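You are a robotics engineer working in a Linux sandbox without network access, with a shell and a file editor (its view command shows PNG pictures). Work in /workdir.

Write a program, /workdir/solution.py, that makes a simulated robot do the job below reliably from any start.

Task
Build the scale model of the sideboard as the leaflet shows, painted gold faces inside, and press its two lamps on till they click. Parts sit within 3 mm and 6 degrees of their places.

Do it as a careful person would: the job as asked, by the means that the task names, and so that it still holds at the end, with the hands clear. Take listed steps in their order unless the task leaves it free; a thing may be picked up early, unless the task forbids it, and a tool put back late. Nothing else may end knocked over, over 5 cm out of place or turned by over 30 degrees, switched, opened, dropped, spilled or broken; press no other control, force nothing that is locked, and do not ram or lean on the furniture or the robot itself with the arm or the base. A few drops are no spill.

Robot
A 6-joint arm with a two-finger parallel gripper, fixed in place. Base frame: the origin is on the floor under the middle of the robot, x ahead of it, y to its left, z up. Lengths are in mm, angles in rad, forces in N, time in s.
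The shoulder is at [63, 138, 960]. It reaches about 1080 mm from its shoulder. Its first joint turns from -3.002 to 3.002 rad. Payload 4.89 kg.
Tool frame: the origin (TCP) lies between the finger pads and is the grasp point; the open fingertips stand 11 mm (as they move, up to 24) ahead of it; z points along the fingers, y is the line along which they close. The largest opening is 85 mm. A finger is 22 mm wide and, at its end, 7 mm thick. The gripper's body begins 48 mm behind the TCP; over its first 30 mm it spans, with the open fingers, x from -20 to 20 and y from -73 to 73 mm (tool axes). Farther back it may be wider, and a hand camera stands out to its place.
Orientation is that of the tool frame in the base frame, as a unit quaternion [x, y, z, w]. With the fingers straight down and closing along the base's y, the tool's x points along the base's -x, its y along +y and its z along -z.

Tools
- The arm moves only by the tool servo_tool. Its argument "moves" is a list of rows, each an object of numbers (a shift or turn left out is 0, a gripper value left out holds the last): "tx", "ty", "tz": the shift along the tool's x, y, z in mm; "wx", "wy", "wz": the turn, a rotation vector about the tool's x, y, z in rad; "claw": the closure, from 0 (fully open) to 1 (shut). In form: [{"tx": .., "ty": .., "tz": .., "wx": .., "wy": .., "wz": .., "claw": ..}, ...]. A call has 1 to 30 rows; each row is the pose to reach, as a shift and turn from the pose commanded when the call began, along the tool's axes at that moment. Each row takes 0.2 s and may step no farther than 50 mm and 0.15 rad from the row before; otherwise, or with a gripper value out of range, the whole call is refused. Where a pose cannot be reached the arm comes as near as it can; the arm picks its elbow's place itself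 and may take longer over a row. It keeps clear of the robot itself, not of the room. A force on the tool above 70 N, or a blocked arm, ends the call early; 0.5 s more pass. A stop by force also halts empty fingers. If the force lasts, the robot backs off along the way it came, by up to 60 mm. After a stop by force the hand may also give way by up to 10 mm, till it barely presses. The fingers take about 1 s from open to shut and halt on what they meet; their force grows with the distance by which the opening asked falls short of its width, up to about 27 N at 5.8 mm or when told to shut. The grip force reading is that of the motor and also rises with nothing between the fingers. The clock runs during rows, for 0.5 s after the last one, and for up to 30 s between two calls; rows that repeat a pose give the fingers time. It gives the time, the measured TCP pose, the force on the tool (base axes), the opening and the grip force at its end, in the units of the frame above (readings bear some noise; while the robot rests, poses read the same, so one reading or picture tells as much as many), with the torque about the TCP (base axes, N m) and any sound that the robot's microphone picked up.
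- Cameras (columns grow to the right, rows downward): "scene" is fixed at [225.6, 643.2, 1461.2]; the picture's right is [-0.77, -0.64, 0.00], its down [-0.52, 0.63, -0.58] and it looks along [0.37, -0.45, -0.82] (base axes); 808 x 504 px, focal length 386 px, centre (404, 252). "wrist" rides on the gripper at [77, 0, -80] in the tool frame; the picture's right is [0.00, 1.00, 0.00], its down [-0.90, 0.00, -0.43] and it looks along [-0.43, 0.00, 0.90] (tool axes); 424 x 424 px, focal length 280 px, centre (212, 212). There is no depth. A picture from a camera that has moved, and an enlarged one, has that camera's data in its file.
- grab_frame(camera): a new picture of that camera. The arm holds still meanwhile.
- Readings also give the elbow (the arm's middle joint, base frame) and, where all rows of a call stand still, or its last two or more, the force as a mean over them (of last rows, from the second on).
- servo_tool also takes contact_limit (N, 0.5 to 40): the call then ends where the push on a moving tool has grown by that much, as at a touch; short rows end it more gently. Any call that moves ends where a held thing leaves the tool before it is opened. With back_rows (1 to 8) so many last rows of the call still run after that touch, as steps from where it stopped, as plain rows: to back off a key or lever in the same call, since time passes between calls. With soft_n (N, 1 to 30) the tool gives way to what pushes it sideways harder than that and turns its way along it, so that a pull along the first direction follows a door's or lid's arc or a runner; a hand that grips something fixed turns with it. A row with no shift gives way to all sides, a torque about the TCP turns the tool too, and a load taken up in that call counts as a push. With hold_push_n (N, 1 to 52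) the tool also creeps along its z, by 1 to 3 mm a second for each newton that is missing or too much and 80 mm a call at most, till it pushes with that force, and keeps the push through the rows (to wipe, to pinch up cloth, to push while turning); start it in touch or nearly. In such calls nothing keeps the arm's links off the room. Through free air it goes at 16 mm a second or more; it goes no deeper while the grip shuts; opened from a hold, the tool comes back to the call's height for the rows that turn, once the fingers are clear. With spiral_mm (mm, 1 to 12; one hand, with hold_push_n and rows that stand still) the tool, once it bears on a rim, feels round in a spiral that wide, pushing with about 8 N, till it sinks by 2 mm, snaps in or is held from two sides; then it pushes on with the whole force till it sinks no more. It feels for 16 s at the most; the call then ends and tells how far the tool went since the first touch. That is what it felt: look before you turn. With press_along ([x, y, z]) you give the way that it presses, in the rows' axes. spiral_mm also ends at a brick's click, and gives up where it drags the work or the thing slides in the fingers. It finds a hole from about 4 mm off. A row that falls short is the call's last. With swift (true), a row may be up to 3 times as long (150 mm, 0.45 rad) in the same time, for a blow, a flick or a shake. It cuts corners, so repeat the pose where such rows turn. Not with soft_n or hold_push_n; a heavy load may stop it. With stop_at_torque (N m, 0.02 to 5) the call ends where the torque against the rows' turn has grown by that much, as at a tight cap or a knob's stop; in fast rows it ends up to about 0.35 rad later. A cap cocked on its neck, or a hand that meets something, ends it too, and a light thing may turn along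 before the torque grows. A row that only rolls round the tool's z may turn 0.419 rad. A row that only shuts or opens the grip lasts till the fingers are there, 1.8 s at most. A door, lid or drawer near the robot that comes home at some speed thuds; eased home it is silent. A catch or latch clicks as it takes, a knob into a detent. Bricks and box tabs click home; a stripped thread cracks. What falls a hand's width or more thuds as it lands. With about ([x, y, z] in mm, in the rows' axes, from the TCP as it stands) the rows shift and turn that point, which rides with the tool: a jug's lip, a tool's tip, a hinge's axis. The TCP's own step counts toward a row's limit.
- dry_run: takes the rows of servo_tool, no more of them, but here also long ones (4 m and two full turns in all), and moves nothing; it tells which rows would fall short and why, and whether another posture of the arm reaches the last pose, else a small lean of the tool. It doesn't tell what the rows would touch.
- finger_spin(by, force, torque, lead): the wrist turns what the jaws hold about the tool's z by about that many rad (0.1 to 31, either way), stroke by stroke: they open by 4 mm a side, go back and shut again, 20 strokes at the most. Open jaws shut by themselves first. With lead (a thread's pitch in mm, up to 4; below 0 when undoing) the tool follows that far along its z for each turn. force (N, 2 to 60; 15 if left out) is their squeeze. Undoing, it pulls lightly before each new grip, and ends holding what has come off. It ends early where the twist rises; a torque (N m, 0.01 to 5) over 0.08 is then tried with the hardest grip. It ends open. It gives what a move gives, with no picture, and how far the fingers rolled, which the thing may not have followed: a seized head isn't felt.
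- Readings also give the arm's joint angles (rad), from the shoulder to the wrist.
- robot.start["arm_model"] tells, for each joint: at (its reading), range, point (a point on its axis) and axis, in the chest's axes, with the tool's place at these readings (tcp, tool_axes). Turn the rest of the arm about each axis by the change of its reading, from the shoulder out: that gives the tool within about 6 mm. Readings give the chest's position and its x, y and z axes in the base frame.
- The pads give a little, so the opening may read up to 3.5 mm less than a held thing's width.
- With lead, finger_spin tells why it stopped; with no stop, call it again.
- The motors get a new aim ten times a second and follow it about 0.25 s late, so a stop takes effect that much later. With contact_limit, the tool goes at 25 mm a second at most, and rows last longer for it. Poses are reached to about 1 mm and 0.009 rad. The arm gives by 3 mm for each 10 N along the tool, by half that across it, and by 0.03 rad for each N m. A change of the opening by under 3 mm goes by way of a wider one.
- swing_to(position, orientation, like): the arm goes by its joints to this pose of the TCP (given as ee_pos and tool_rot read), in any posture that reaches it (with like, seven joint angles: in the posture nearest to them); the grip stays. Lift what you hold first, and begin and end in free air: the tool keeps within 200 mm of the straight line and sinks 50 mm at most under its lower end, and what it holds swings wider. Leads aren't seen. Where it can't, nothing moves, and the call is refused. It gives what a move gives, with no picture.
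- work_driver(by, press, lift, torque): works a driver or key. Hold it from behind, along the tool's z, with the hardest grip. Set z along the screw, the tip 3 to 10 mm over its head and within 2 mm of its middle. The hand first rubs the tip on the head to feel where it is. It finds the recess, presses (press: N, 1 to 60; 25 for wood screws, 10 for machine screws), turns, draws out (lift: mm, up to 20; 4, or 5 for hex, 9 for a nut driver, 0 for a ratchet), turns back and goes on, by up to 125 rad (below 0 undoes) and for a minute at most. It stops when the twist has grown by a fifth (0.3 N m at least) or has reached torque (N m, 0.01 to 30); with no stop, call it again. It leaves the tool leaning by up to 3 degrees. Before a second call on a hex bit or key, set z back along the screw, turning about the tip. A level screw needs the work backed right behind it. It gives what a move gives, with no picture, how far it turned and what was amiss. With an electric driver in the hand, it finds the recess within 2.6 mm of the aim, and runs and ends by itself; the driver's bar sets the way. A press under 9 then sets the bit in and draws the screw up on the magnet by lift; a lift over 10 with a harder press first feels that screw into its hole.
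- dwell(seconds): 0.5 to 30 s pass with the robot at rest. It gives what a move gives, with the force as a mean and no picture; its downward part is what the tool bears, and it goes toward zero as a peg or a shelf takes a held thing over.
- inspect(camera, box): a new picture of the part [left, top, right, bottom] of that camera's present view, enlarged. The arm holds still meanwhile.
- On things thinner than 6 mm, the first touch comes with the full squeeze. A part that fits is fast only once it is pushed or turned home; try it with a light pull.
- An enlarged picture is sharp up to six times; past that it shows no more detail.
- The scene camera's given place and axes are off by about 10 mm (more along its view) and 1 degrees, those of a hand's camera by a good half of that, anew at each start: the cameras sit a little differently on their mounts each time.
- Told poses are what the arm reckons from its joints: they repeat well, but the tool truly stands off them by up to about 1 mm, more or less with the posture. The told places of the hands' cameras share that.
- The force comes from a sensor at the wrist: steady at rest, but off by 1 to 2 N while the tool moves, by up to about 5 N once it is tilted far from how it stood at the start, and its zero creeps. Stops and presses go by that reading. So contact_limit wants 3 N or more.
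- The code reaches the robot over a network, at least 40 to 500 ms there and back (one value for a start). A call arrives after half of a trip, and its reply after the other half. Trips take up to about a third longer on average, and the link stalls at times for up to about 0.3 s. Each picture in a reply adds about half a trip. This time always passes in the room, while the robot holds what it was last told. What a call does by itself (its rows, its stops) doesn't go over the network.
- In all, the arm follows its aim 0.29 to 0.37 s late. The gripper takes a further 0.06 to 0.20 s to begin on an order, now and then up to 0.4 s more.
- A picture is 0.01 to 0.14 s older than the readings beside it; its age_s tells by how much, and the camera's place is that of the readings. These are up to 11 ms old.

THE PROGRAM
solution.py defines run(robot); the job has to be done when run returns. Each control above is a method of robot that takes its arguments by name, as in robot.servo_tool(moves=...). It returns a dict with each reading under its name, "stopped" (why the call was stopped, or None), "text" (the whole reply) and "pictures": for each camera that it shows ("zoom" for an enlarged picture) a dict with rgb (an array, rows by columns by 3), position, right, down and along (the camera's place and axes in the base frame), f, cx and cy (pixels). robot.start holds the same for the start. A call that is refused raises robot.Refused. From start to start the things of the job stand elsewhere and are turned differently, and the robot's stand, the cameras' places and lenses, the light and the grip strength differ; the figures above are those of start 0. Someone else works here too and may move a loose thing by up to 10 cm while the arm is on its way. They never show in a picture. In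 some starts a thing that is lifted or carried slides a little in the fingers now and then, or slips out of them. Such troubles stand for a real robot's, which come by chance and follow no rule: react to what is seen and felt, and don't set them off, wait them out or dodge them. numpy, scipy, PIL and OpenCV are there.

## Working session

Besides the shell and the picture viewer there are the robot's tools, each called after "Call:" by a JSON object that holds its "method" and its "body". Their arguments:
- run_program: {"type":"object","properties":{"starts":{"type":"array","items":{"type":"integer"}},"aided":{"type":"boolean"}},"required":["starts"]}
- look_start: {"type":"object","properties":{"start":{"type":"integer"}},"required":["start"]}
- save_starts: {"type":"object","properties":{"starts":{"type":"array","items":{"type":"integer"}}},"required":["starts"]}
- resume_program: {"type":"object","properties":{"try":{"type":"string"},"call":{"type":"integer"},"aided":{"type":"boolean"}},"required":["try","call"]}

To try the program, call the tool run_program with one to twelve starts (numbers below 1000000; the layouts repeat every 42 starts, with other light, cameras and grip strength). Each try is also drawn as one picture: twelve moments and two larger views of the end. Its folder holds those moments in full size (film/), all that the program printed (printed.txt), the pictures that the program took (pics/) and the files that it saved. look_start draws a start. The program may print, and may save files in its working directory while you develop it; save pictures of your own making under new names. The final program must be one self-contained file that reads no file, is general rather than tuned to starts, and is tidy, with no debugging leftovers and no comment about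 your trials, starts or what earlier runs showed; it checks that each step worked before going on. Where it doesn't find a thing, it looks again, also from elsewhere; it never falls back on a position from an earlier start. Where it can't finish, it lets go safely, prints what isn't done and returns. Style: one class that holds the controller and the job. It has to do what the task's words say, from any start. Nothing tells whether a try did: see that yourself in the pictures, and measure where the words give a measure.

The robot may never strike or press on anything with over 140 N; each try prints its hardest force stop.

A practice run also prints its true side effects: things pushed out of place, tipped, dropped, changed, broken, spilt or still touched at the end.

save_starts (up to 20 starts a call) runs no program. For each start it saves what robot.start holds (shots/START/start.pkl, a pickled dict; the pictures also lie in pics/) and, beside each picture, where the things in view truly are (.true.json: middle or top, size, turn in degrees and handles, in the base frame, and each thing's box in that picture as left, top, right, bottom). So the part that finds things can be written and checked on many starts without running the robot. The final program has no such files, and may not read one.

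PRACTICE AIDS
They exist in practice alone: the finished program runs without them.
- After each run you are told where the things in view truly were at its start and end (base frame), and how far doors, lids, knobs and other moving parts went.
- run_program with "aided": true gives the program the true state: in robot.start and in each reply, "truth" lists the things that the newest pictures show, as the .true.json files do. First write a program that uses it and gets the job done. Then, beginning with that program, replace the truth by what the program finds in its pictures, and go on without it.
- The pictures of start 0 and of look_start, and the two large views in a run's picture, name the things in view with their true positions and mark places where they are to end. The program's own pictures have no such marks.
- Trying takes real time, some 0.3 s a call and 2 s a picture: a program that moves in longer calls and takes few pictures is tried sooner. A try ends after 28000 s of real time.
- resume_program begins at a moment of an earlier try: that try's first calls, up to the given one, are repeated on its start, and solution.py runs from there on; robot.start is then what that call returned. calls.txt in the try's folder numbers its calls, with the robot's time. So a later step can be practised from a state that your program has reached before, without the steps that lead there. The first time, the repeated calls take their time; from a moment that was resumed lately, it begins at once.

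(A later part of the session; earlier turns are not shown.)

```bash
cd /workdir; sed -n 1,60p dev/meas.py; sed -n 1,40p dev/inner.py
```

```text
import numpy as np,sys
# rows: start | base x y yaw | kind x y z yaw ...
SEAT={'e':[(-122.9,0,818,-90),(122.9,0,818,90)],'b':[(0,27.4,818,0)],'l':[(-96.3,-28.4,818,0),(32.1,-28.4,818,0)],'r':[(-32.1,-28.4,818,0),(96.3,-28.4,818,0)],'t':[(0,0,856,0),(0,0,856,180)],'p':[(-92,0,904,None),(92,0,904,None)]}
for line in sys.stdin:
    if not line.strip(): continue
    n,base,*parts=[p.split() for p in line.split('|')]; bx,by,ba=map(float,base); c,s=np.cos(np.radians(ba)),np.sin(np.radians(ba)); out=[]
    for k,*v in parts:
        x,y,z,*a=map(float,v); u,w=c*(x-bx)+s*(y-by),-s*(x-bx)+c*(y-by)
        d,t=min((round(np.linalg.norm([u-q[0],w-q[1],z-q[2]]),1),0 if q[3] is None else abs((a[0]-ba-q[3]+180)%360-180)) for q in SEAT[k]); out.append((d,t,k))
    print(n[0],'worst',max(out)[0],max(out)[2],'mm;',max(o[1] for o in out),'deg;',' '.join(f'{k}{d}' for d,t,k in out))
from off import *
import glob,json,os
def pics(run):
    for f in sorted(glob.glob(f'/workdir/runs/{run}/pics/*.json'),key=lambda f:int(os.path.basename(f).split('_')[0])):
        if 'scene' in f: continue
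        p=json.load(open(f)); p['file']=f; yield p
tiles=[]
for spec in sys.argv[2:]:
    run,bx,by,ba=spec.split(','); b=SideboardBuilder(SimpleNamespace(start=pickle.load(open('/workdir/shots/0/start.pkl','rb'))))
    T=shift(float(bx),float(by),740)@turn(Z,float(ba)); b.base=b.add('base',T); parts=[b.add(k,T@s) for k,s in STEPS[:10]]
    P=list(pics(run))[::-1]; best={}; tile=None; used=0
    for p in P:
        p['rgb']=cv2.imread(p['file'][:-4]+'png')[...,::-1]; v=b.make_view(p,'wrist'); v.width=85
        b.base.pose=T
        for q,(k,s) in zip(parts,STEPS): q.pose=T@s
        if len(b.seen_edges(v,b.base)[0])<25 or max(len(b.seen_edges(v,q)[0]) for q in parts[3:5])<40: continue
        sc=b.fit([b.base]+parts,[v],(16,16,22,1.5,1.5,2),tries=9000)
        if sc<0.5: continue
        b.fit([b.base],[v],(1.5,1.5,1,.3,.3,.5),tries=0); used+=1
        for i in (0,1,2,3,4,5):
            q=parts[i]; q.pose=b.base.pose@STEPS[i][1]; n=len(b.seen_edges(v,q)[0])
            if n<70 or i in best: continue
            s=b.fit([q],[v],(2,3,0.05,0.3,0.3,2) if q.kind=='shelf' else (1,1,.3,2,2,1),tries=800)
            if s>0.5: best[i]=(np.round(b.misfit(q,STEPS[i][1]),1),os.path.basename(p['file'])[:3])
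        if tile is None: tile=ov(b,v,[],run[-2:]+' '+os.path.basename(p['file'])[:3],S=1)
        if len(best)==6 or used>=10: break
    print(run,' | '.join(f"{STEPS[i][0][:5]} {best[i][0][0]}mm {best[i][0][2]}d @{best[i][1]}" if i in best else STEPS[i][0][:5]+' ?' for i in range(6)),flush=True)
    tiles.append(cv2.resize(tile,(400,400)))
tiles+=[np.zeros_like(tiles[0])]*(-len(tiles)%3)
cv2.imwrite(sys.argv[1],np.vstack([np.hstack(tiles[i:i+3]) for i in range(0,len(tiles),3)]))
```

View /workdir/runs/053_start20/film.png

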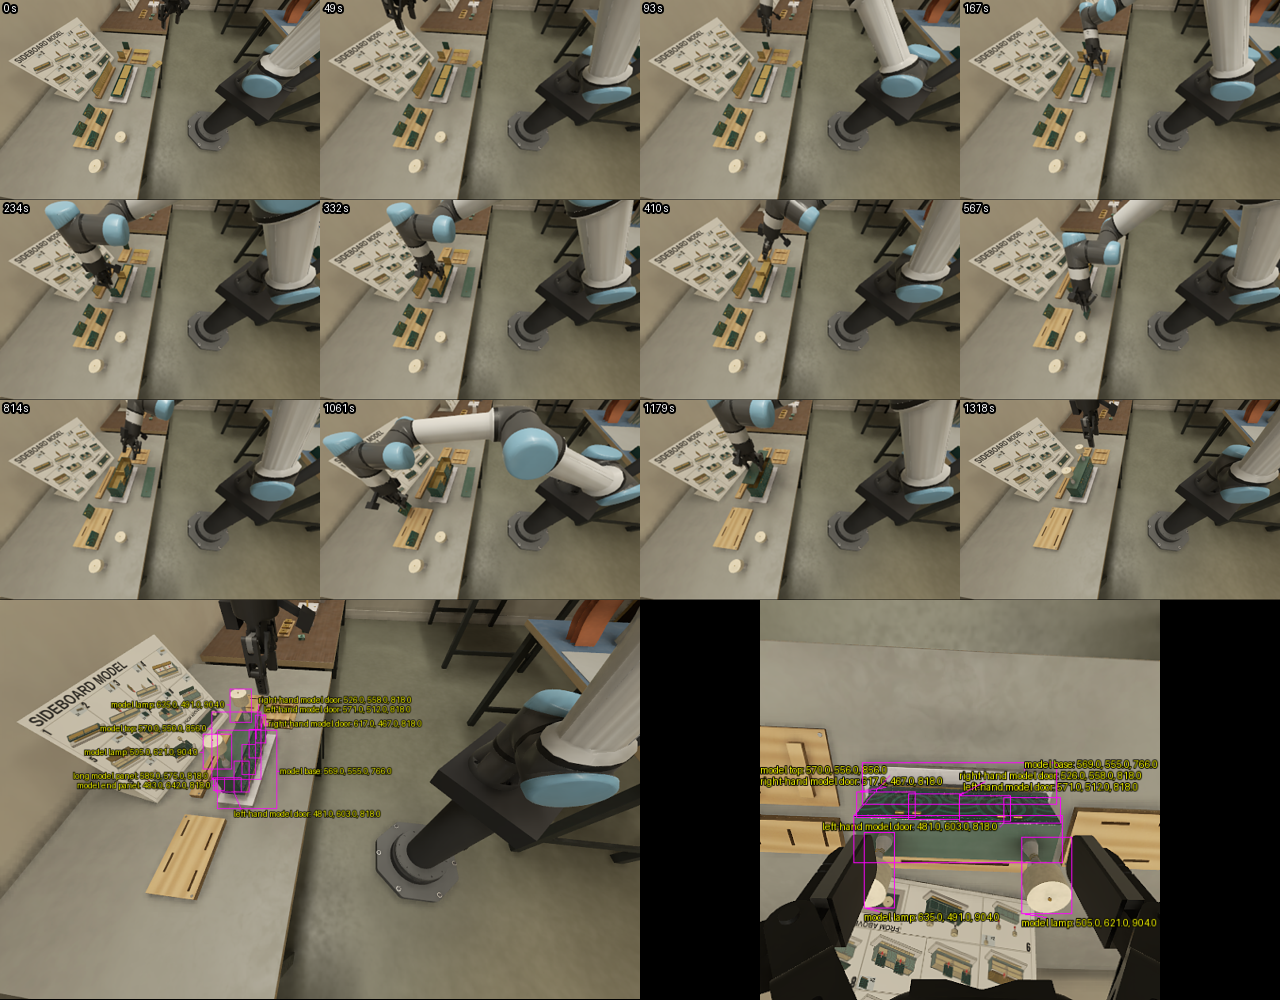

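View /workdir/runs/053_start27/film.png

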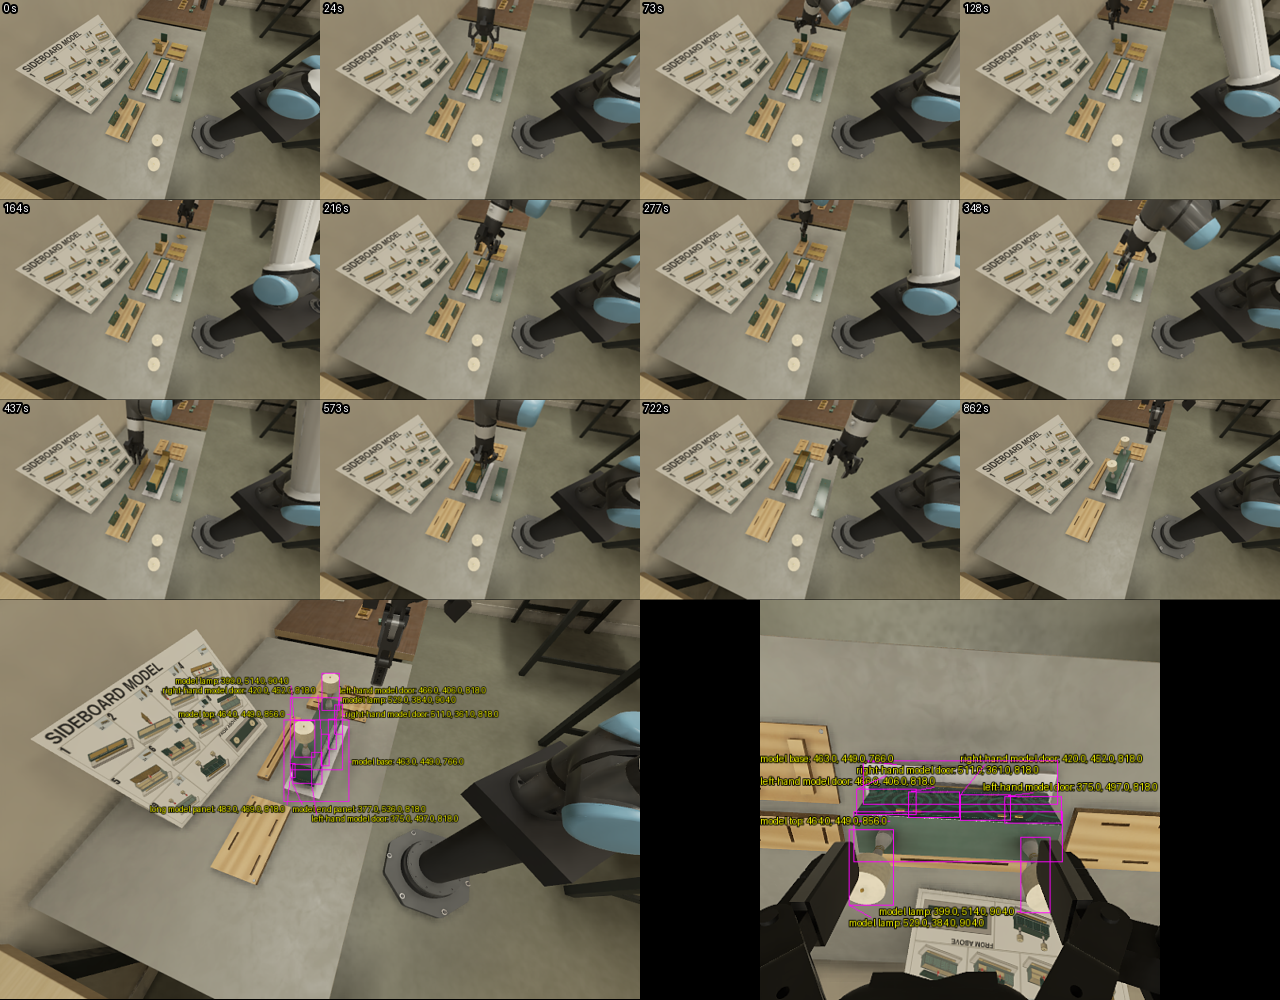

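Call:
{"method": "run_program", "body": {"starts": [32,33,34,35,36,37,38,39,40,41]}}

```text
start 32: the program ran to its end; ended at 806 s after 377 calls; force stops 0; side effects: none; picture: runs/054_start32/film.png
truly, at the start (base frame, mm): model end panel middle [790.0, 242.0, 782.0], turned 45.0 degrees; model end panel middle [879.0, 154.0, 782.0], turned -135.0 degrees; model divider middle [795.0, 339.0, 751.0], turned -150.0 degrees; model shelf middle [717.0, 142.0, 757.0], turned 46.0 degrees; model shelf middle [778.0, 73.0, 757.0], turned 46.0 degrees; long model panel middle [661.0, 435.0, 782.0], turned -45.0 degrees; left-hand model door middle [399.0, 554.0, 782.0], turned -45.0 degrees; left-hand model door middle [409.0, 657.0, 782.0], turned -45.0 degrees; right-hand model door middle [328.0, 625.0, 782.0], turned -45.0 degrees; right-hand model door middle [477.0, 590.0, 782.0], turned -45.0 degrees; model top middle [492.0, 234.0, 751.0], turned 145.0 degrees; model lamp middle [359.0, 520.0, 784.0], turned -19.0 degrees; model lamp middle [565.0, 586.0, 784.0], turned 142.0 degrees; model base middle [569.0, 343.0, 766.0], turned -45.0 degrees
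truly, at the end (base frame, mm): model end panel middle [656.0, 256.0, 818.0], turned 45.0 degrees; left-hand model door middle [481.0, 391.0, 818.0], turned -45.0 degrees; left-hand model door middle [572.0, 300.0, 818.0], turned -45.0 degrees; right-hand model door middle [617.0, 255.0, 818.0], turned -45.0 degrees; right-hand model door middle [527.0, 345.0, 818.0], turned -45.0 degrees; model top middle [570.0, 344.0, 856.0], turned 135.0 degrees; model lamp middle [505.0, 409.0, 904.0], turned -16.0 degrees; model lamp middle [635.0, 278.0, 904.0], turned 144.0 degrees; model base middle [569.0, 343.0, 766.0], turned -45.0 degrees
The sideboard is built.

start 33: the program ran to its end; ended at 1263 s after 565 calls; force stops 0; side effects: none; picture: runs/054_start33/film.png
truly, at the start (base frame, mm): model end panel middle [790.0, 313.0, 782.0], turned 45.0 degrees; model end panel middle [879.0, 224.0, 782.0], turned -135.0 degrees; model divider middle [719.0, 385.0, 747.0], turned 43.0 degrees; model shelf middle [706.0, 213.0, 757.0], turned 45.0 degrees; model shelf middle [778.0, 148.0, 757.0], turned 45.0 degrees; long model panel middle [661.0, 506.0, 782.0], turned -45.0 degrees; left-hand model door middle [399.0, 625.0, 782.0], turned -45.0 degrees; left-hand model door middle [409.0, 728.0, 782.0], turned -45.0 degrees; right-hand model door middle [328.0, 696.0, 782.0], turned -45.0 degrees; right-hand model door middle [477.0, 660.0, 782.0], turned -45.0 degrees; model top middle [480.0, 311.0, 751.0], turned 133.0 degrees; model lamp middle [258.0, 590.0, 784.0], turned 122.0 degrees; model lamp middle [348.0, 553.0, 784.0], turned 6.0 degrees; model base middle [569.0, 414.0, 766.0], turned -45.0 degrees
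truly, at the end (base frame, mm): model end panel middle [482.0, 501.0, 818.0], turned -135.0 degrees; long model panel middle [589.0, 433.0, 818.0], turned -45.0 degrees; left-hand model door middle [481.0, 462.0, 818.0], turned -45.0 degrees; left-hand model door middle [571.0, 371.0, 818.0], turned -45.0 degrees; right-hand model door middle [617.0, 325.0, 818.0], turned -45.0 degrees; right-hand model door middle [526.0, 416.0, 818.0], turned -45.0 degrees; model top middle [569.0, 415.0, 856.0], turned -45.0 degrees; model lamp middle [504.0, 480.0, 904.0], turned 102.0 degrees; model lamp middle [634.0, 350.0, 904.0], turned 112.0 degrees; model base middle [569.0, 414.0, 766.0], turned -45.0 degrees
the left door slipped out of the fingers; trying again
the top slipped out of the fingers; trying again
The sideboard is built.

start 34: the program ran to its end; ended at 952 s after 435 calls; force stops 0; side effects: none; picture: runs/054_start34/film.png
truly, at the start (base frame, mm): model end panel middle [861.0, 384.0, 782.0], turned 45.0 degrees; model end panel middle [949.0, 295.0, 782.0], turned -135.0 degrees; model divider middle [972.0, 213.0, 747.0], turned 135.0 degrees; model shelf middle [785.0, 283.0, 757.0], turned 45.0 degrees; model shelf middle [844.0, 223.0, 757.0], turned 45.0 degrees; long model panel middle [732.0, 576.0, 782.0], turned -45.0 degrees; left-hand model door middle [470.0, 696.0, 782.0], turned -45.0 degrees; left-hand model door middle [480.0, 798.0, 782.0], turned -45.0 degrees; right-hand model door middle [399.0, 767.0, 782.0], turned -45.0 degrees; right-hand model door middle [547.0, 731.0, 782.0], turned -45.0 degrees; model top middle [548.0, 379.0, 751.0], turned 148.0 degrees; model lamp middle [409.0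, 533.0, 784.0], turned 67.0 degrees; model lamp middle [305.0, 811.0, 784.0], turned 113.0 degrees; model base middle [640.0, 484.0, 766.0], turned -45.0 degrees
truly, at the end (base frame, mm): model end panel middle [552.0, 570.0, 818.0], turned -135.0 degrees; long model panel middle [659.0, 503.0, 818.0], turned -45.0 degrees; left-hand model door middle [551.0, 531.0, 818.0], turned -45.0 degrees; left-hand model door middle [642.0, 441.0, 818.0], turned -45.0 degrees; right-hand model door middle [687.0, 396.0, 818.0], turned -45.0 degrees; right-hand model door middle [597.0, 487.0, 818.0], turned -45.0 degrees; model top middle [639.0, 483.0, 856.0], turned -45.0 degrees; model lamp middle [704.0, 418.0, 904.0], turned -30.0 degrees; model lamp middle [574.0, 549.0, 904.0], turned 70.0 degrees; model base middle [639.0, 484.0, 766.0], turned -45.0 degrees
the top slipped out of the fingers; trying again
The sideboard is built.

start 35: the program ran to its end; ended at 786 s after 400 calls; force stops 0; side effects: none; picture: runs/054_start35/film.png
truly, at the start (base frame, mm): model end panel middle [755.0, 348.0, 782.0], turned 45.0 degrees; model end panel middle [843.0, 260.0, 782.0], turned -135.0 degrees; model divider middle [805.0, 120.0, 747.0], turned 2.0 degrees; model shelf middle [679.0, 247.0, 757.0], turned 45.0 degrees; model shelf middle [742.0, 184.0, 757.0], turned 45.0 degrees; long model panel middle [626.0, 541.0, 782.0], turned -45.0 degrees; left-hand model door middle [363.0, 660.0, 782.0], turned -45.0 degrees; left-hand model door middle [374.0, 763.0, 782.0], turned -45.0 degrees; right-hand model door middle [293.0, 731.0, 782.0], turned -45.0 degrees; right-hand model door middle [441.0, 696.0, 782.0], turned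 -45.0 degrees; model top middle [465.0, 327.0, 751.0], turned 126.0 degrees; model lamp middle [157.0, 744.0, 784.0], turned 83.0 degrees; model lamp middle [526.0, 872.0, 784.0], turned 129.0 degrees
truly, at the end (base frame, mm): model end panel middle [621.0, 362.0, 818.0], turned 45.0 degrees; left-hand model door middle [446.0, 497.0, 818.0], turned -45.0 degrees; left-hand model door middle [536.0, 407.0, 818.0], turned -45.0 degrees; right-hand model door middle [582.0, 361.0, 818.0], turned -45.0 degrees; right-hand model door middle [491.0, 452.0, 818.0], turned -45.0 degrees; model top middle [534.0, 450.0, 856.0], turned 135.0 degrees; model lamp middle [469.0, 515.0, 904.0], turned 56.0 degrees; model lamp middle [599.0, 384.0, 904.0], turned 98.0 degrees; model base middle [534.0, 449.0, 766.0], turned -45.0 degrees
the right door slipped out of the fingers; trying again
The sideboard is built.

start 36: the program ran to its end; ended at 872 s after 389 calls; force stops 0; side effects: none; picture: runs/054_start36/film.png
truly, at the start (base frame, mm): model end panel middle [790.0, 242.0, 782.0], turned 45.0 degrees; model end panel middle [879.0, 154.0, 782.0], turned -135.0 degrees; model divider middle [703.0, 470.0, 758.0], turned 148.0 degrees; model shelf middle [716.0, 135.0, 757.0], turned 38.0 degrees; model shelf middle [776.0, 78.0, 757.0], turned 46.0 degrees; long model panel middle [661.0, 435.0, 782.0], turned -45.0 degrees; left-hand model door middle [399.0, 554.0, 782.0], turned -45.0 degrees; left-hand model door middle [409.0, 657.0, 782.0], turned -45.0 degrees; right-hand model door middle [328.0, 625.0, 782.0], turned -45.0 degrees; right-hand model door middle [477.0, 590.0, 782.0], turned -45.0 degrees; model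 top middle [430.0, 278.0, 751.0], turned 149.0 degrees; model lamp middle [523.0, 664.0, 784.0], turned -146.0 degrees; model lamp middle [331.0, 505.0, 784.0], turned -116.0 degrees; model base middle [569.0, 343.0, 766.0], turned -45.0 degrees
truly, at the end (base frame, mm): model end panel middle [482.0, 430.0, 818.0], turned -135.0 degrees; long model panel middle [588.0, 363.0, 818.0], turned -45.0 degrees; left-hand model door middle [481.0, 391.0, 818.0], turned -45.0 degrees; left-hand model door middle [572.0, 300.0, 818.0], turned -45.0 degrees; right-hand model door middle [617.0, 255.0, 818.0], turned -45.0 degrees; right-hand model door middle [526.0, 346.0, 818.0], turned -45.0 degrees; model top middle [570.0, 343.0, 856.0], turned 135.0 degrees; model lamp middle [505.0, 408.0, 904.0], turned -146.0 degrees; model lamp middle [635.0, 278.0, 904.0], turned 148.0 degrees; model base middle [569.0, 343.0, 766.0], turned -45.0 degrees
The sideboard is built.

start 37: the program ran to its end; ended at 728 s after 391 calls; force stops 0; side effects: none; picture: runs/054_start37/film.png
truly, at the start (base frame, mm): model end panel middle [790.0, 242.0, 782.0], turned 45.0 degrees; model end panel middle [879.0, 154.0, 782.0], turned -135.0 degrees; model divider middle [919.0, 210.0, 747.0], turned 58.0 degrees; model shelf middle [714.0, 139.0, 757.0], turned 46.0 degrees; model shelf middle [778.0, 78.0, 757.0], turned 45.0 degrees; long model panel middle [661.0, 435.0, 782.0], turned -45.0 degrees; left-hand model door middle [399.0, 554.0, 782.0], turned -45.0 degrees; left-hand model door middle [409.0, 657.0, 782.0], turned -45.0 degrees; right-hand model door middle [328.0, 625.0, 782.0], turned -45.0 degrees; right-hand model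 door middle [477.0, 590.0, 782.0], turned -45.0 degrees; model top middle [461.0, 268.0, 751.0], turned -46.0 degrees; model lamp middle [310.0, 534.0, 784.0], turned 26.0 degrees; model lamp middle [499.0, 685.0, 784.0], turned -2.0 degrees; model base middle [569.0, 343.0, 766.0], turned -45.0 degrees
truly, at the end (base frame, mm): model end panel middle [656.0, 256.0, 818.0], turned 45.0 degrees; left-hand model door middle [481.0, 391.0, 818.0], turned -45.0 degrees; left-hand model door middle [572.0, 300.0, 818.0], turned -45.0 degrees; right-hand model door middle [617.0, 255.0, 818.0], turned -45.0 degrees; right-hand model door middle [527.0, 345.0, 818.0], turned -45.0 degrees; model top middle [569.0, 343.0, 856.0], turned -45.0 degrees; model lamp middle [634.0, 278.0, 904.0], turned 24.0 degrees; model lamp middle [504.0, 407.0, 904.0], turned -27.0 degrees; model base middle [569.0, 343.0, 766.0], turned -45.0 degrees
The sideboard is built.

start 38: the program ran to its end; ended at 821 s after 429 calls; force stops 0; side effects: none; picture: runs/054_start38/film.png
truly, at the start (base frame, mm): model end panel middle [861.0, 313.0, 782.0], turned 45.0 degrees; model end panel middle [949.0, 224.0, 782.0], turned -135.0 degrees; model divider middle [928.0, 334.0, 752.0], turned -168.0 degrees; model shelf middle [785.0, 212.0, 757.0], turned 45.0 degrees; model shelf middle [849.0, 148.0, 757.0], turned 45.0 degrees; long model panel middle [732.0, 506.0, 782.0], turned -45.0 degrees; left-hand model door middle [470.0, 625.0, 782.0], turned -45.0 degrees; left-hand model door middle [480.0, 728.0, 782.0], turned -45.0 degrees; right-hand model door middle [399.0, 696.0, 782.0], turned -45.0 degrees; right-hand model door middle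 [547.0, 660.0, 782.0], turned -45.0 degrees; model top middle [527.0, 304.0, 751.0], turned -41.0 degrees; model lamp middle [257.0, 700.0, 784.0], turned -38.0 degrees; model lamp middle [312.0, 552.0, 784.0], turned 128.0 degrees
truly, at the end (base frame, mm): model end panel middle [727.0, 327.0, 818.0], turned 45.0 degrees; left-hand model door middle [552.0, 462.0, 818.0], turned -45.0 degrees; left-hand model door middle [643.0, 371.0, 818.0], turned -45.0 degrees; right-hand model door middle [688.0, 325.0, 818.0], turned -45.0 degrees; right-hand model door middle [597.0, 416.0, 818.0], turned -45.0 degrees; model top middle [640.0, 414.0, 856.0], turned -45.0 degrees; model lamp middle [575.0, 479.0, 904.0], turned -112.0 degrees; model lamp middle [704.0, 348.0, 904.0], turned -125.0 degrees; model base middle [640.0, 414.0, 766.0], turned -45.0 degrees
The sideboard is built.

start 39: the program ran to its end; ended at 1096 s after 446 calls; force stops 0; side effects: none; picture: runs/054_start39/film.png
truly, at the start (base frame, mm): model end panel middle [896.0, 348.0, 782.0], turned 45.0 degrees; model end panel middle [985.0, 260.0, 782.0], turned -135.0 degrees; model divider middle [852.0, 404.0, 747.0], turned -79.0 degrees; model shelf middle [820.0, 247.0, 757.0], turned 45.0 degrees; model shelf middle [883.0, 188.0, 757.0], turned 49.0 degrees; long model panel middle [767.0, 541.0, 782.0], turned -45.0 degrees; left-hand model door middle [505.0, 660.0, 782.0], turned -45.0 degrees; left-hand model door middle [515.0, 763.0, 782.0], turned -45.0 degrees; right-hand model door middle [434.0, 731.0, 782.0], turned -45.0 degrees; right-hand model door middle [583.0, 696.0, 782.0], turned -45.0 degrees; model top middle [580.0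, 345.0, 751.0], turned -38.0 degrees; model lamp middle [337.0, 699.0, 784.0], turned -45.0 degrees; model lamp middle [454.0, 555.0, 784.0], turned -6.0 degrees
truly, at the end (base frame, mm): model end panel middle [589.0, 535.0, 818.0], turned -135.0 degrees; long model panel middle [695.0, 468.0, 818.0], turned -45.0 degrees; left-hand model door middle [587.0, 497.0, 818.0], turned -45.0 degrees; left-hand model door middle [678.0, 406.0, 818.0], turned -45.0 degrees; right-hand model door middle [723.0, 361.0, 818.0], turned -45.0 degrees; right-hand model door middle [633.0, 451.0, 818.0], turned -45.0 degrees; model top middle [676.0, 448.0, 856.0], turned -45.0 degrees; model lamp middle [611.0, 514.0, 904.0], turned -49.0 degrees; model lamp middle [741.0, 383.0, 904.0], turned -8.0 degrees; model base middle [675.0, 449.0, 766.0], turned -45.0 degrees
the fingers missed the back panel; trying again
The sideboard is built.

start 40: the program ran to its end; ended at 752 s after 381 calls; force stops 0; side effects: none; picture: runs/054_start40/film.png
truly, at the start (base frame, mm): model end panel middle [719.0, 313.0, 782.0], turned 45.0 degrees; model end panel middle [808.0, 224.0, 782.0], turned -135.0 degrees; model divider middle [871.0, 306.0, 747.0], turned -26.0 degrees; model shelf middle [644.0, 217.0, 757.0], turned 43.0 degrees; model shelf middle [702.0, 155.0, 757.0], turned 41.0 degrees; long model panel middle [590.0, 506.0, 782.0], turned -45.0 degrees; left-hand model door middle [328.0, 625.0, 782.0], turned -45.0 degrees; left-hand model door middle [339.0, 728.0, 782.0], turned -45.0 degrees; right-hand model door middle [257.0, 696.0, 782.0], turned -45.0 degrees; right-hand model door middle [406.0, 660.0, 782.0], turned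 -45.0 degrees; model top middle [427.0, 286.0, 751.0], turned -38.0 degrees; model lamp middle [284.0, 517.0, 784.0], turned 159.0 degrees; model lamp middle [211.0, 574.0, 784.0], turned 37.0 degrees; model base middle [499.0, 414.0, 766.0], turned -45.0 degrees
truly, at the end (base frame, mm): model end panel middle [411.0, 501.0, 818.0], turned -135.0 degrees; left-hand model door middle [410.0, 462.0, 818.0], turned -45.0 degrees; left-hand model door middle [501.0, 371.0, 818.0], turned -45.0 degrees; right-hand model door middle [547.0, 326.0, 818.0], turned -45.0 degrees; right-hand model door middle [456.0, 417.0, 818.0], turned -45.0 degrees; model top middle [499.0, 414.0, 856.0], turned -45.0 degrees; model lamp middle [564.0, 349.0, 904.0], turned 157.0 degrees; model lamp middle [434.0, 479.0, 904.0], turned 62.0 degrees; model base middle [499.0, 414.0, 766.0], turned -45.0 degrees
The sideboard is built.

start 41: the program ran to its end; ended at 928 s after 416 calls; force stops 0; side effects: none; picture: runs/054_start41/film.png
truly, at the start (base frame, mm): model end panel middle [790.0, 384.0, 782.0], turned 45.0 degrees; model end panel middle [879.0, 295.0, 782.0], turned -135.0 degrees; model divider middle [649.0, 300.0, 751.0], turned 168.0 degrees; model shelf middle [714.0, 283.0, 757.0], turned 45.0 degrees; model shelf middle [777.0, 215.0, 757.0], turned 49.0 degrees; long model panel middle [661.0, 576.0, 782.0], turned -45.0 degrees; left-hand model door middle [399.0, 696.0, 782.0], turned -45.0 degrees; left-hand model door middle [409.0, 798.0, 782.0], turned -45.0 degrees; right-hand model door middle [328.0, 767.0, 782.0], turned -45.0 degrees; right-hand model door middle [477.0, 731.0, 782.0], turned -45.0 degrees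; model top middle [450.0, 370.0, 751.0], turned 129.0 degrees; model lamp middle [544.0, 732.0, 784.0], turned -58.0 degrees; model lamp middle [312.0, 713.0, 784.0], turned -68.0 degrees; model base middle [569.0, 484.0, 766.0], turned -45.0 degrees
truly, at the end (base frame, mm): model end panel middle [656.0, 398.0, 818.0], turned 45.0 degrees; left-hand model door middle [481.0, 532.0, 818.0], turned -45.0 degrees; left-hand model door middle [571.0, 442.0, 818.0], turned -45.0 degrees; right-hand model door middle [617.0, 396.0, 818.0], turned -45.0 degrees; right-hand model door middle [527.0, 487.0, 818.0], turned -45.0 degrees; model top middle [570.0, 486.0, 856.0], turned 135.0 degrees; model lamp middle [634.0, 420.0, 904.0], turned -177.0 degrees; model lamp middle [505.0, 551.0, 904.0], turned -19.0 degrees; model base middle [569.0, 484.0, 766.0], turned -45.0 degrees
the end panel slipped out of the fingers; trying again
The sideboard is built.
```

```bash
cd /workdir && python3 dev/meas.py <<'E'
32 | 569 343 -45 | e 656 256 818 45 | l 481 391 818 -45 | l 572 300 818 -45 | r 617 255 818 -45 | r 527 345 818 -45 | t 570 344 856 135 | p 505 409 904 | p 635 278 904
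33 | 569 414 -45 | e 482 501 818 -135 | b 589 433 818 -45 | l 481 462 818 -45 | l 571 371 818 -45 | r 617 325 818 -45 | r 526 416 818 -45 | t 569 415 856 -45 | p 504 480 904 | p 634 350 904
34 | 639 484 -45 | e 552 570 818 -135 | b 659 503 818 -45 | l 551 531 818 -45 | l 642 441 818 -45 | r 687 396 818 -45 | r 597 487 818 -45 | t 639 483 856 -45 | p 704 418 904 | p 574 549 904
35 | 534 449 -45 | e 621 362 818 45 | l 446 497 818 -45 | l 536 407 818 -45 | r 582 361 818 -45 | r 491 452 818 -45 | t 534 450 856 135 | p 469 515 904 | p 599 384 904
36 | 569 343 -45 | e 482 430 818 -135 | b 588 363 818 -45 | l 481 391 818 -45 | l 572 300 818 -45 | r 617 255 818 -45 | r 526 346 818 -45 | t 570 343 856 135 | p 505 408 904 | p 635 278 904
37 | 569 343 -45 | e 656 256 818 45 | l 481 391 818 -45 | l 572 300 818 -45 | r 617 255 818 -45 | r 527 345 818 -45 | t 569 343 856 -45 | p 634 278 904 | p 504 407 904
38 | 640 414 -45 | e 727 327 818 45 | l 552 462 818 -45 | l 643 371 818 -45 | r 688 325 818 -45 | r 597 416 818 -45 | t 640 414 856 -45 | p 575 479 904 | p 704 348 904
39 | 675 449 -45 | e 589 535 818 -135 | b 695 468 818 -45 | l 587 497 818 -45 | l 678 406 818 -45 | r 723 361 818 -45 | r 633 451 818 -45 | t 676 448 856 -45 | p 611 514 904 | p 741 383 904
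40 | 499 414 -45 | e 411 501 818 -135 | l 410 462 818 -45 | l 501 371 818 -45 | r 547 326 818 -45 | r 456 417 818 -45 | t 499 414 856 -45 | p 564 349 904 | p 434 479 904
41 | 569 484 -45 | e 656 398 818 45 | l 481 532 818 -45 | l 571 442 818 -45 | r 617 396 818 -45 | r 527 487 818 -45 | t 570 486 856 135 | p 634 420 904 | p 505 551 904
E
head -20 runs/054_start33/calls.txt; for s in 32 33 34 35 36 37 38 39 40 41; do echo -n "$s: "; grep -ci -E "snap|click" runs/054_start$s/calls.txt; done; ls runs/054_start33
```

```text
32 worst 1.4 t mm; 0.0 deg; e0.1 l0.2 l0.4 r0.2 r1.0 t1.4 p1.4 p0.9
33 worst 1.1 p mm; 0.0 deg; e0.1 b0.7 l0.2 l0.7 r0.8 r0.7 t1.0 p0.9 p1.1
34 worst 1.0 t mm; 0.0 deg; e0.9 b0.7 l1.0 l0.4 r0.2 r0.9 t1.0 p0.9 p0.1
35 worst 1.0 t mm; 0.0 deg; e0.1 l0.2 l1.0 r0.2 r0.4 t1.0 p0.9 p0.1
36 worst 1.1 p mm; 0.0 deg; e0.1 b0.7 l0.2 l0.4 r0.2 r0.4 t1.0 p1.1 p0.9
37 worst 1.1 p mm; 0.0 deg; e0.1 l0.2 l0.4 r0.2 r1.0 t0.0 p0.1 p1.1
38 worst 1.4 p mm; 0.0 deg; e0.1 l0.2 l0.4 r0.8 r0.7 t0.0 p0.1 p1.4
39 worst 1.4 t mm; 0.0 deg; e1.3 b0.7 l0.2 l0.4 r0.2 r1.0 t1.4 p1.1 p1.3
40 worst 1.1 e mm; 0.0 deg; e1.1 l0.8 l0.7 r0.2 r0.4 t0.0 p0.1 p0.1
41 worst 2.2 t mm; 0.0 deg; e0.9 l0.2 l1.0 r0.2 r0.9 t2.2 p1.1 p2.2
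1 0.9 s servo_tool
2 5.3 s servo_tool
3 5.5 s grab_frame
4 8.7 s servo_tool
5 8.9 s grab_frame
6 12.7 s servo_tool
7 12.8 s grab_frame
8 14.9 s servo_tool
9 15.1 s grab_frame
10 19.1 s servo_tool
11 20.3 s servo_tool
12 20.4 s grab_frame
13 24.5 s servo_tool
14 25.4 s servo_tool
15 25.6 s grab_frame
16 27.8 s servo_tool
17 27.9 s grab_frame
18 34.6 s servo_tool
19 34.8 s grab_frame
20 36.8 s servo_tool
32: 0
33: 0
34: 0
35: 0
36: 0
37: 0
38: 0
39: 0
40: 0
41: 0
calls.txt
film
film.png
pics
printed.txt
solution.py
```

```bash
cd /workdir/dev && nproc && (timeout 560 python3 inner.py /workdir/dev/inner54a.png 054_start32,569,343,-45 054_start33,569,414,-45 054_start34,639.5,484,-45 054_start35,534,449,-45 054_start36,569,343,-45 > /tmp/ia.txt 2>&1 & timeout 560 python3 inner.py /workdir/dev/inner54b.png 054_start37,569,343,-45 054_start38,640,414,-45 054_start39,675,449,-45 054_start40,499,414,-45 054_start41,569,484,-45 > /tmp/ib.txt 2>&1; wait); cat /tmp/ia.txt /tmp/ib.txt
```

```text
2
054_start32 divid 1.1mm 2.4d @344 | end p 0.6mm 1.4d @279 | end p 0.5mm 1.0d @355 | shelf 1.1mm 0.2d @332 | shelf 0.3mm 0.4d @355 | back  0.7mm 1.5d @292
054_start33 divid 0.2mm 0.4d @529 | end p ? | end p 0.5mm 1.1d @508 | shelf 0.9mm 0.4d @531 | shelf 0.8mm 0.4d @529 | back  0.1mm 0.4d @529
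054_start34 divid 0.2mm 0.1d @386 | end p ? | end p 0.2mm 0.5d @384 | shelf 1.4mm 0.0d @341 | shelf 1.0mm 0.4d @386 | back  ?
054_start35 divid 0.8mm 2.2d @351 | end p ? | end p 0.4mm 0.8d @362 | shelf 1.0mm 0.3d @312 | shelf 0.1mm 0.2d @362 | back  0.5mm 0.8d @274
054_start36 divid 0.8mm 1.9d @340 | end p ? | end p 0.8mm 0.6d @351 | shelf 1.1mm 0.1d @328 | shelf 0.4mm 0.1d @351 | back  ?
054_start37 divid 0.7mm 0.9d @341 | end p ? | end p 0.5mm 1.4d @352 | shelf 1.1mm 0.2d @329 | shelf 1.0mm 0.2d @352 | back  ?
054_start38 divid 0.3mm 0.7d @359 | end p ? | end p 0.4mm 0.9d @389 | shelf 0.5mm 0.0d @359 | shelf 1.1mm 0.9d @389 | back  ?
054_start39 divid 0.4mm 0.3d @389 | end p 0.9mm 1.3d @343 | end p 0.5mm 1.3d @411 | shelf 0.4mm 0.2d @389 | shelf 1.0mm 0.6d @411 | back  0.3mm 0.8d @315
054_start40 divid 0.4mm 0.6d @320 | end p 0.5mm 0.8d @272 | end p 0.4mm 0.7d @345 | shelf 1.3mm 0.0d @320 | shelf 0.7mm 0.0d @345 | back  ?
054_start41 divid 0.2mm 0.6d @358 | end p 0.6mm 1.0d @305 | end p 0.5mm 0.9d @385 | shelf 0.8mm 0.6d @358 | shelf 0.5mm 0.4d @385 | back  ?
```

View /workdir/dev/inner54a.png

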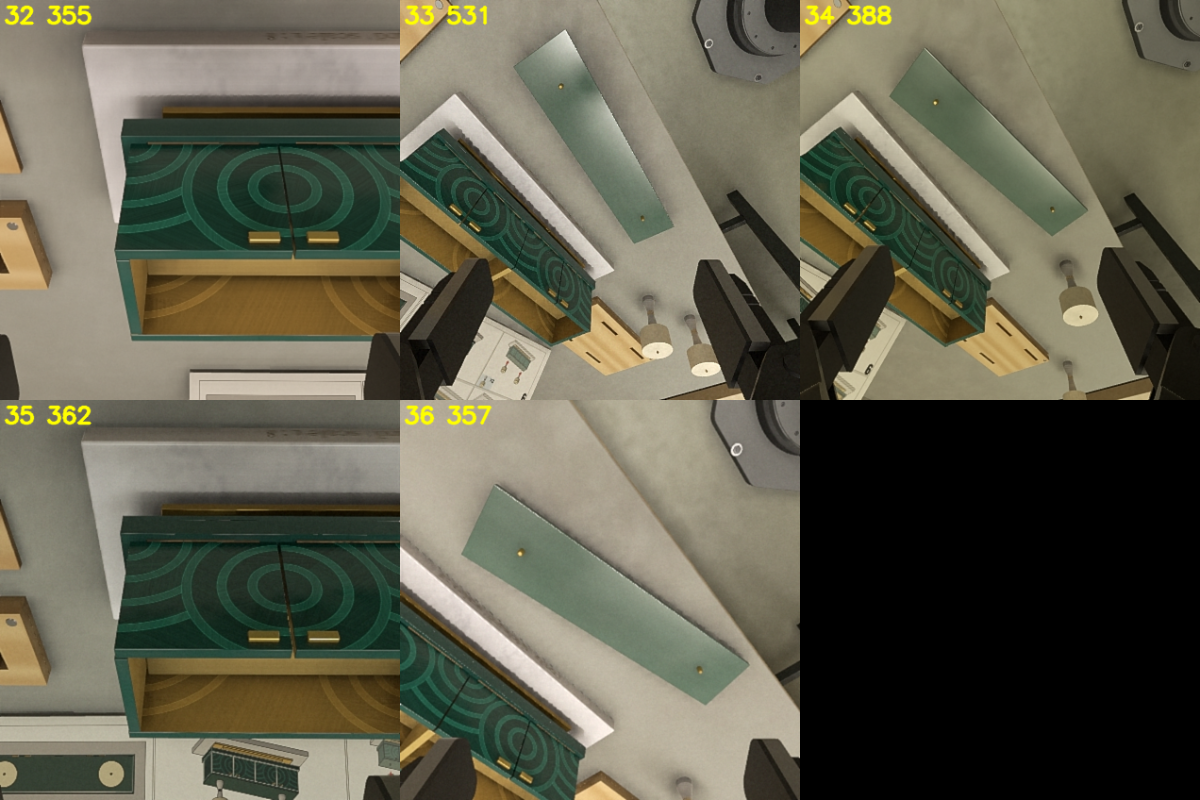

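View /workdir/dev/inner54b.png

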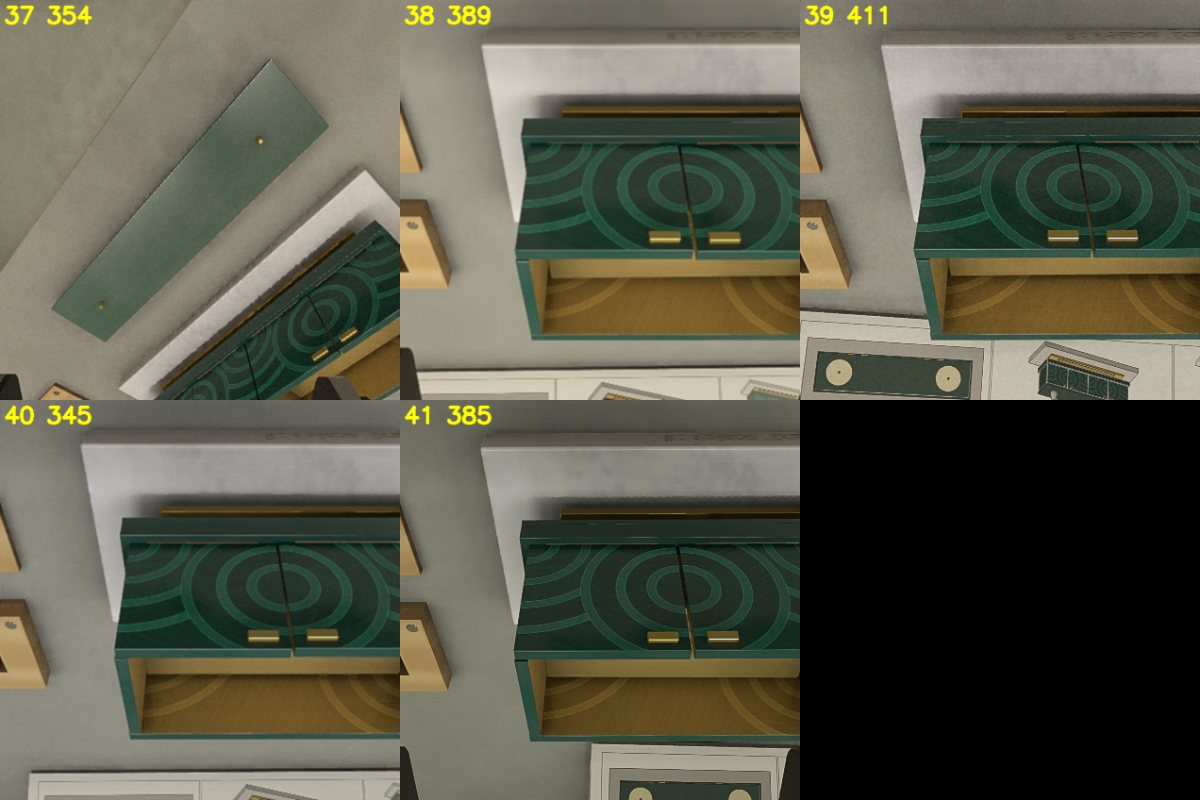

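```bash
cd /workdir && python3 - <<'E'
import cv2,numpy as np
t=[]
for s in range(32,42):
    im=cv2.imread(f'runs/054_start{s}/film.png')[600:]
    a=cv2.resize(im[20:300,100:420],(320,280)); b=cv2.resize(im[100:380,800:1120],(320,280))
    x=np.hstack([a,b]); cv2.putText(x,str(s),(5,20),0,0.7,(255,255,255),2); t.append(x)
cv2.imwrite('dev/end54.png',np.vstack([np.hstack(t[i:i+2]) for i in range(0,10,2)]))
E
grep -n -i -E "snap|click|heard" solution.py
```

```text
349:        self.clicks = 0
359:                                      clicks=0, meddled=False) for kind, seat in STEPS]
479:        self.clicks += any(sound in str(reading.get("heard")) for sound in ("snap", "click"))
1566:        A tab that meets the rim of its slot feels round for it; a lamp that is on its peg is pressed till it clicks.
1571:        clicks, lamp = self.clicks, hole and part.kind == "lamp"
1573:        if lamp and self.clicks == clicks and height() < 5.5:
1578:        return self.clicks > clicks or -5 < height() < (4 if lamp else 7)
1816:        """Tells whether a part sits in its place, the right way round: by its click, by sight or else by touch."""
1819:        if part.kind == "lamp" and self.clicks > step.clicks:
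1864:            step.clicks = self.clicks
```

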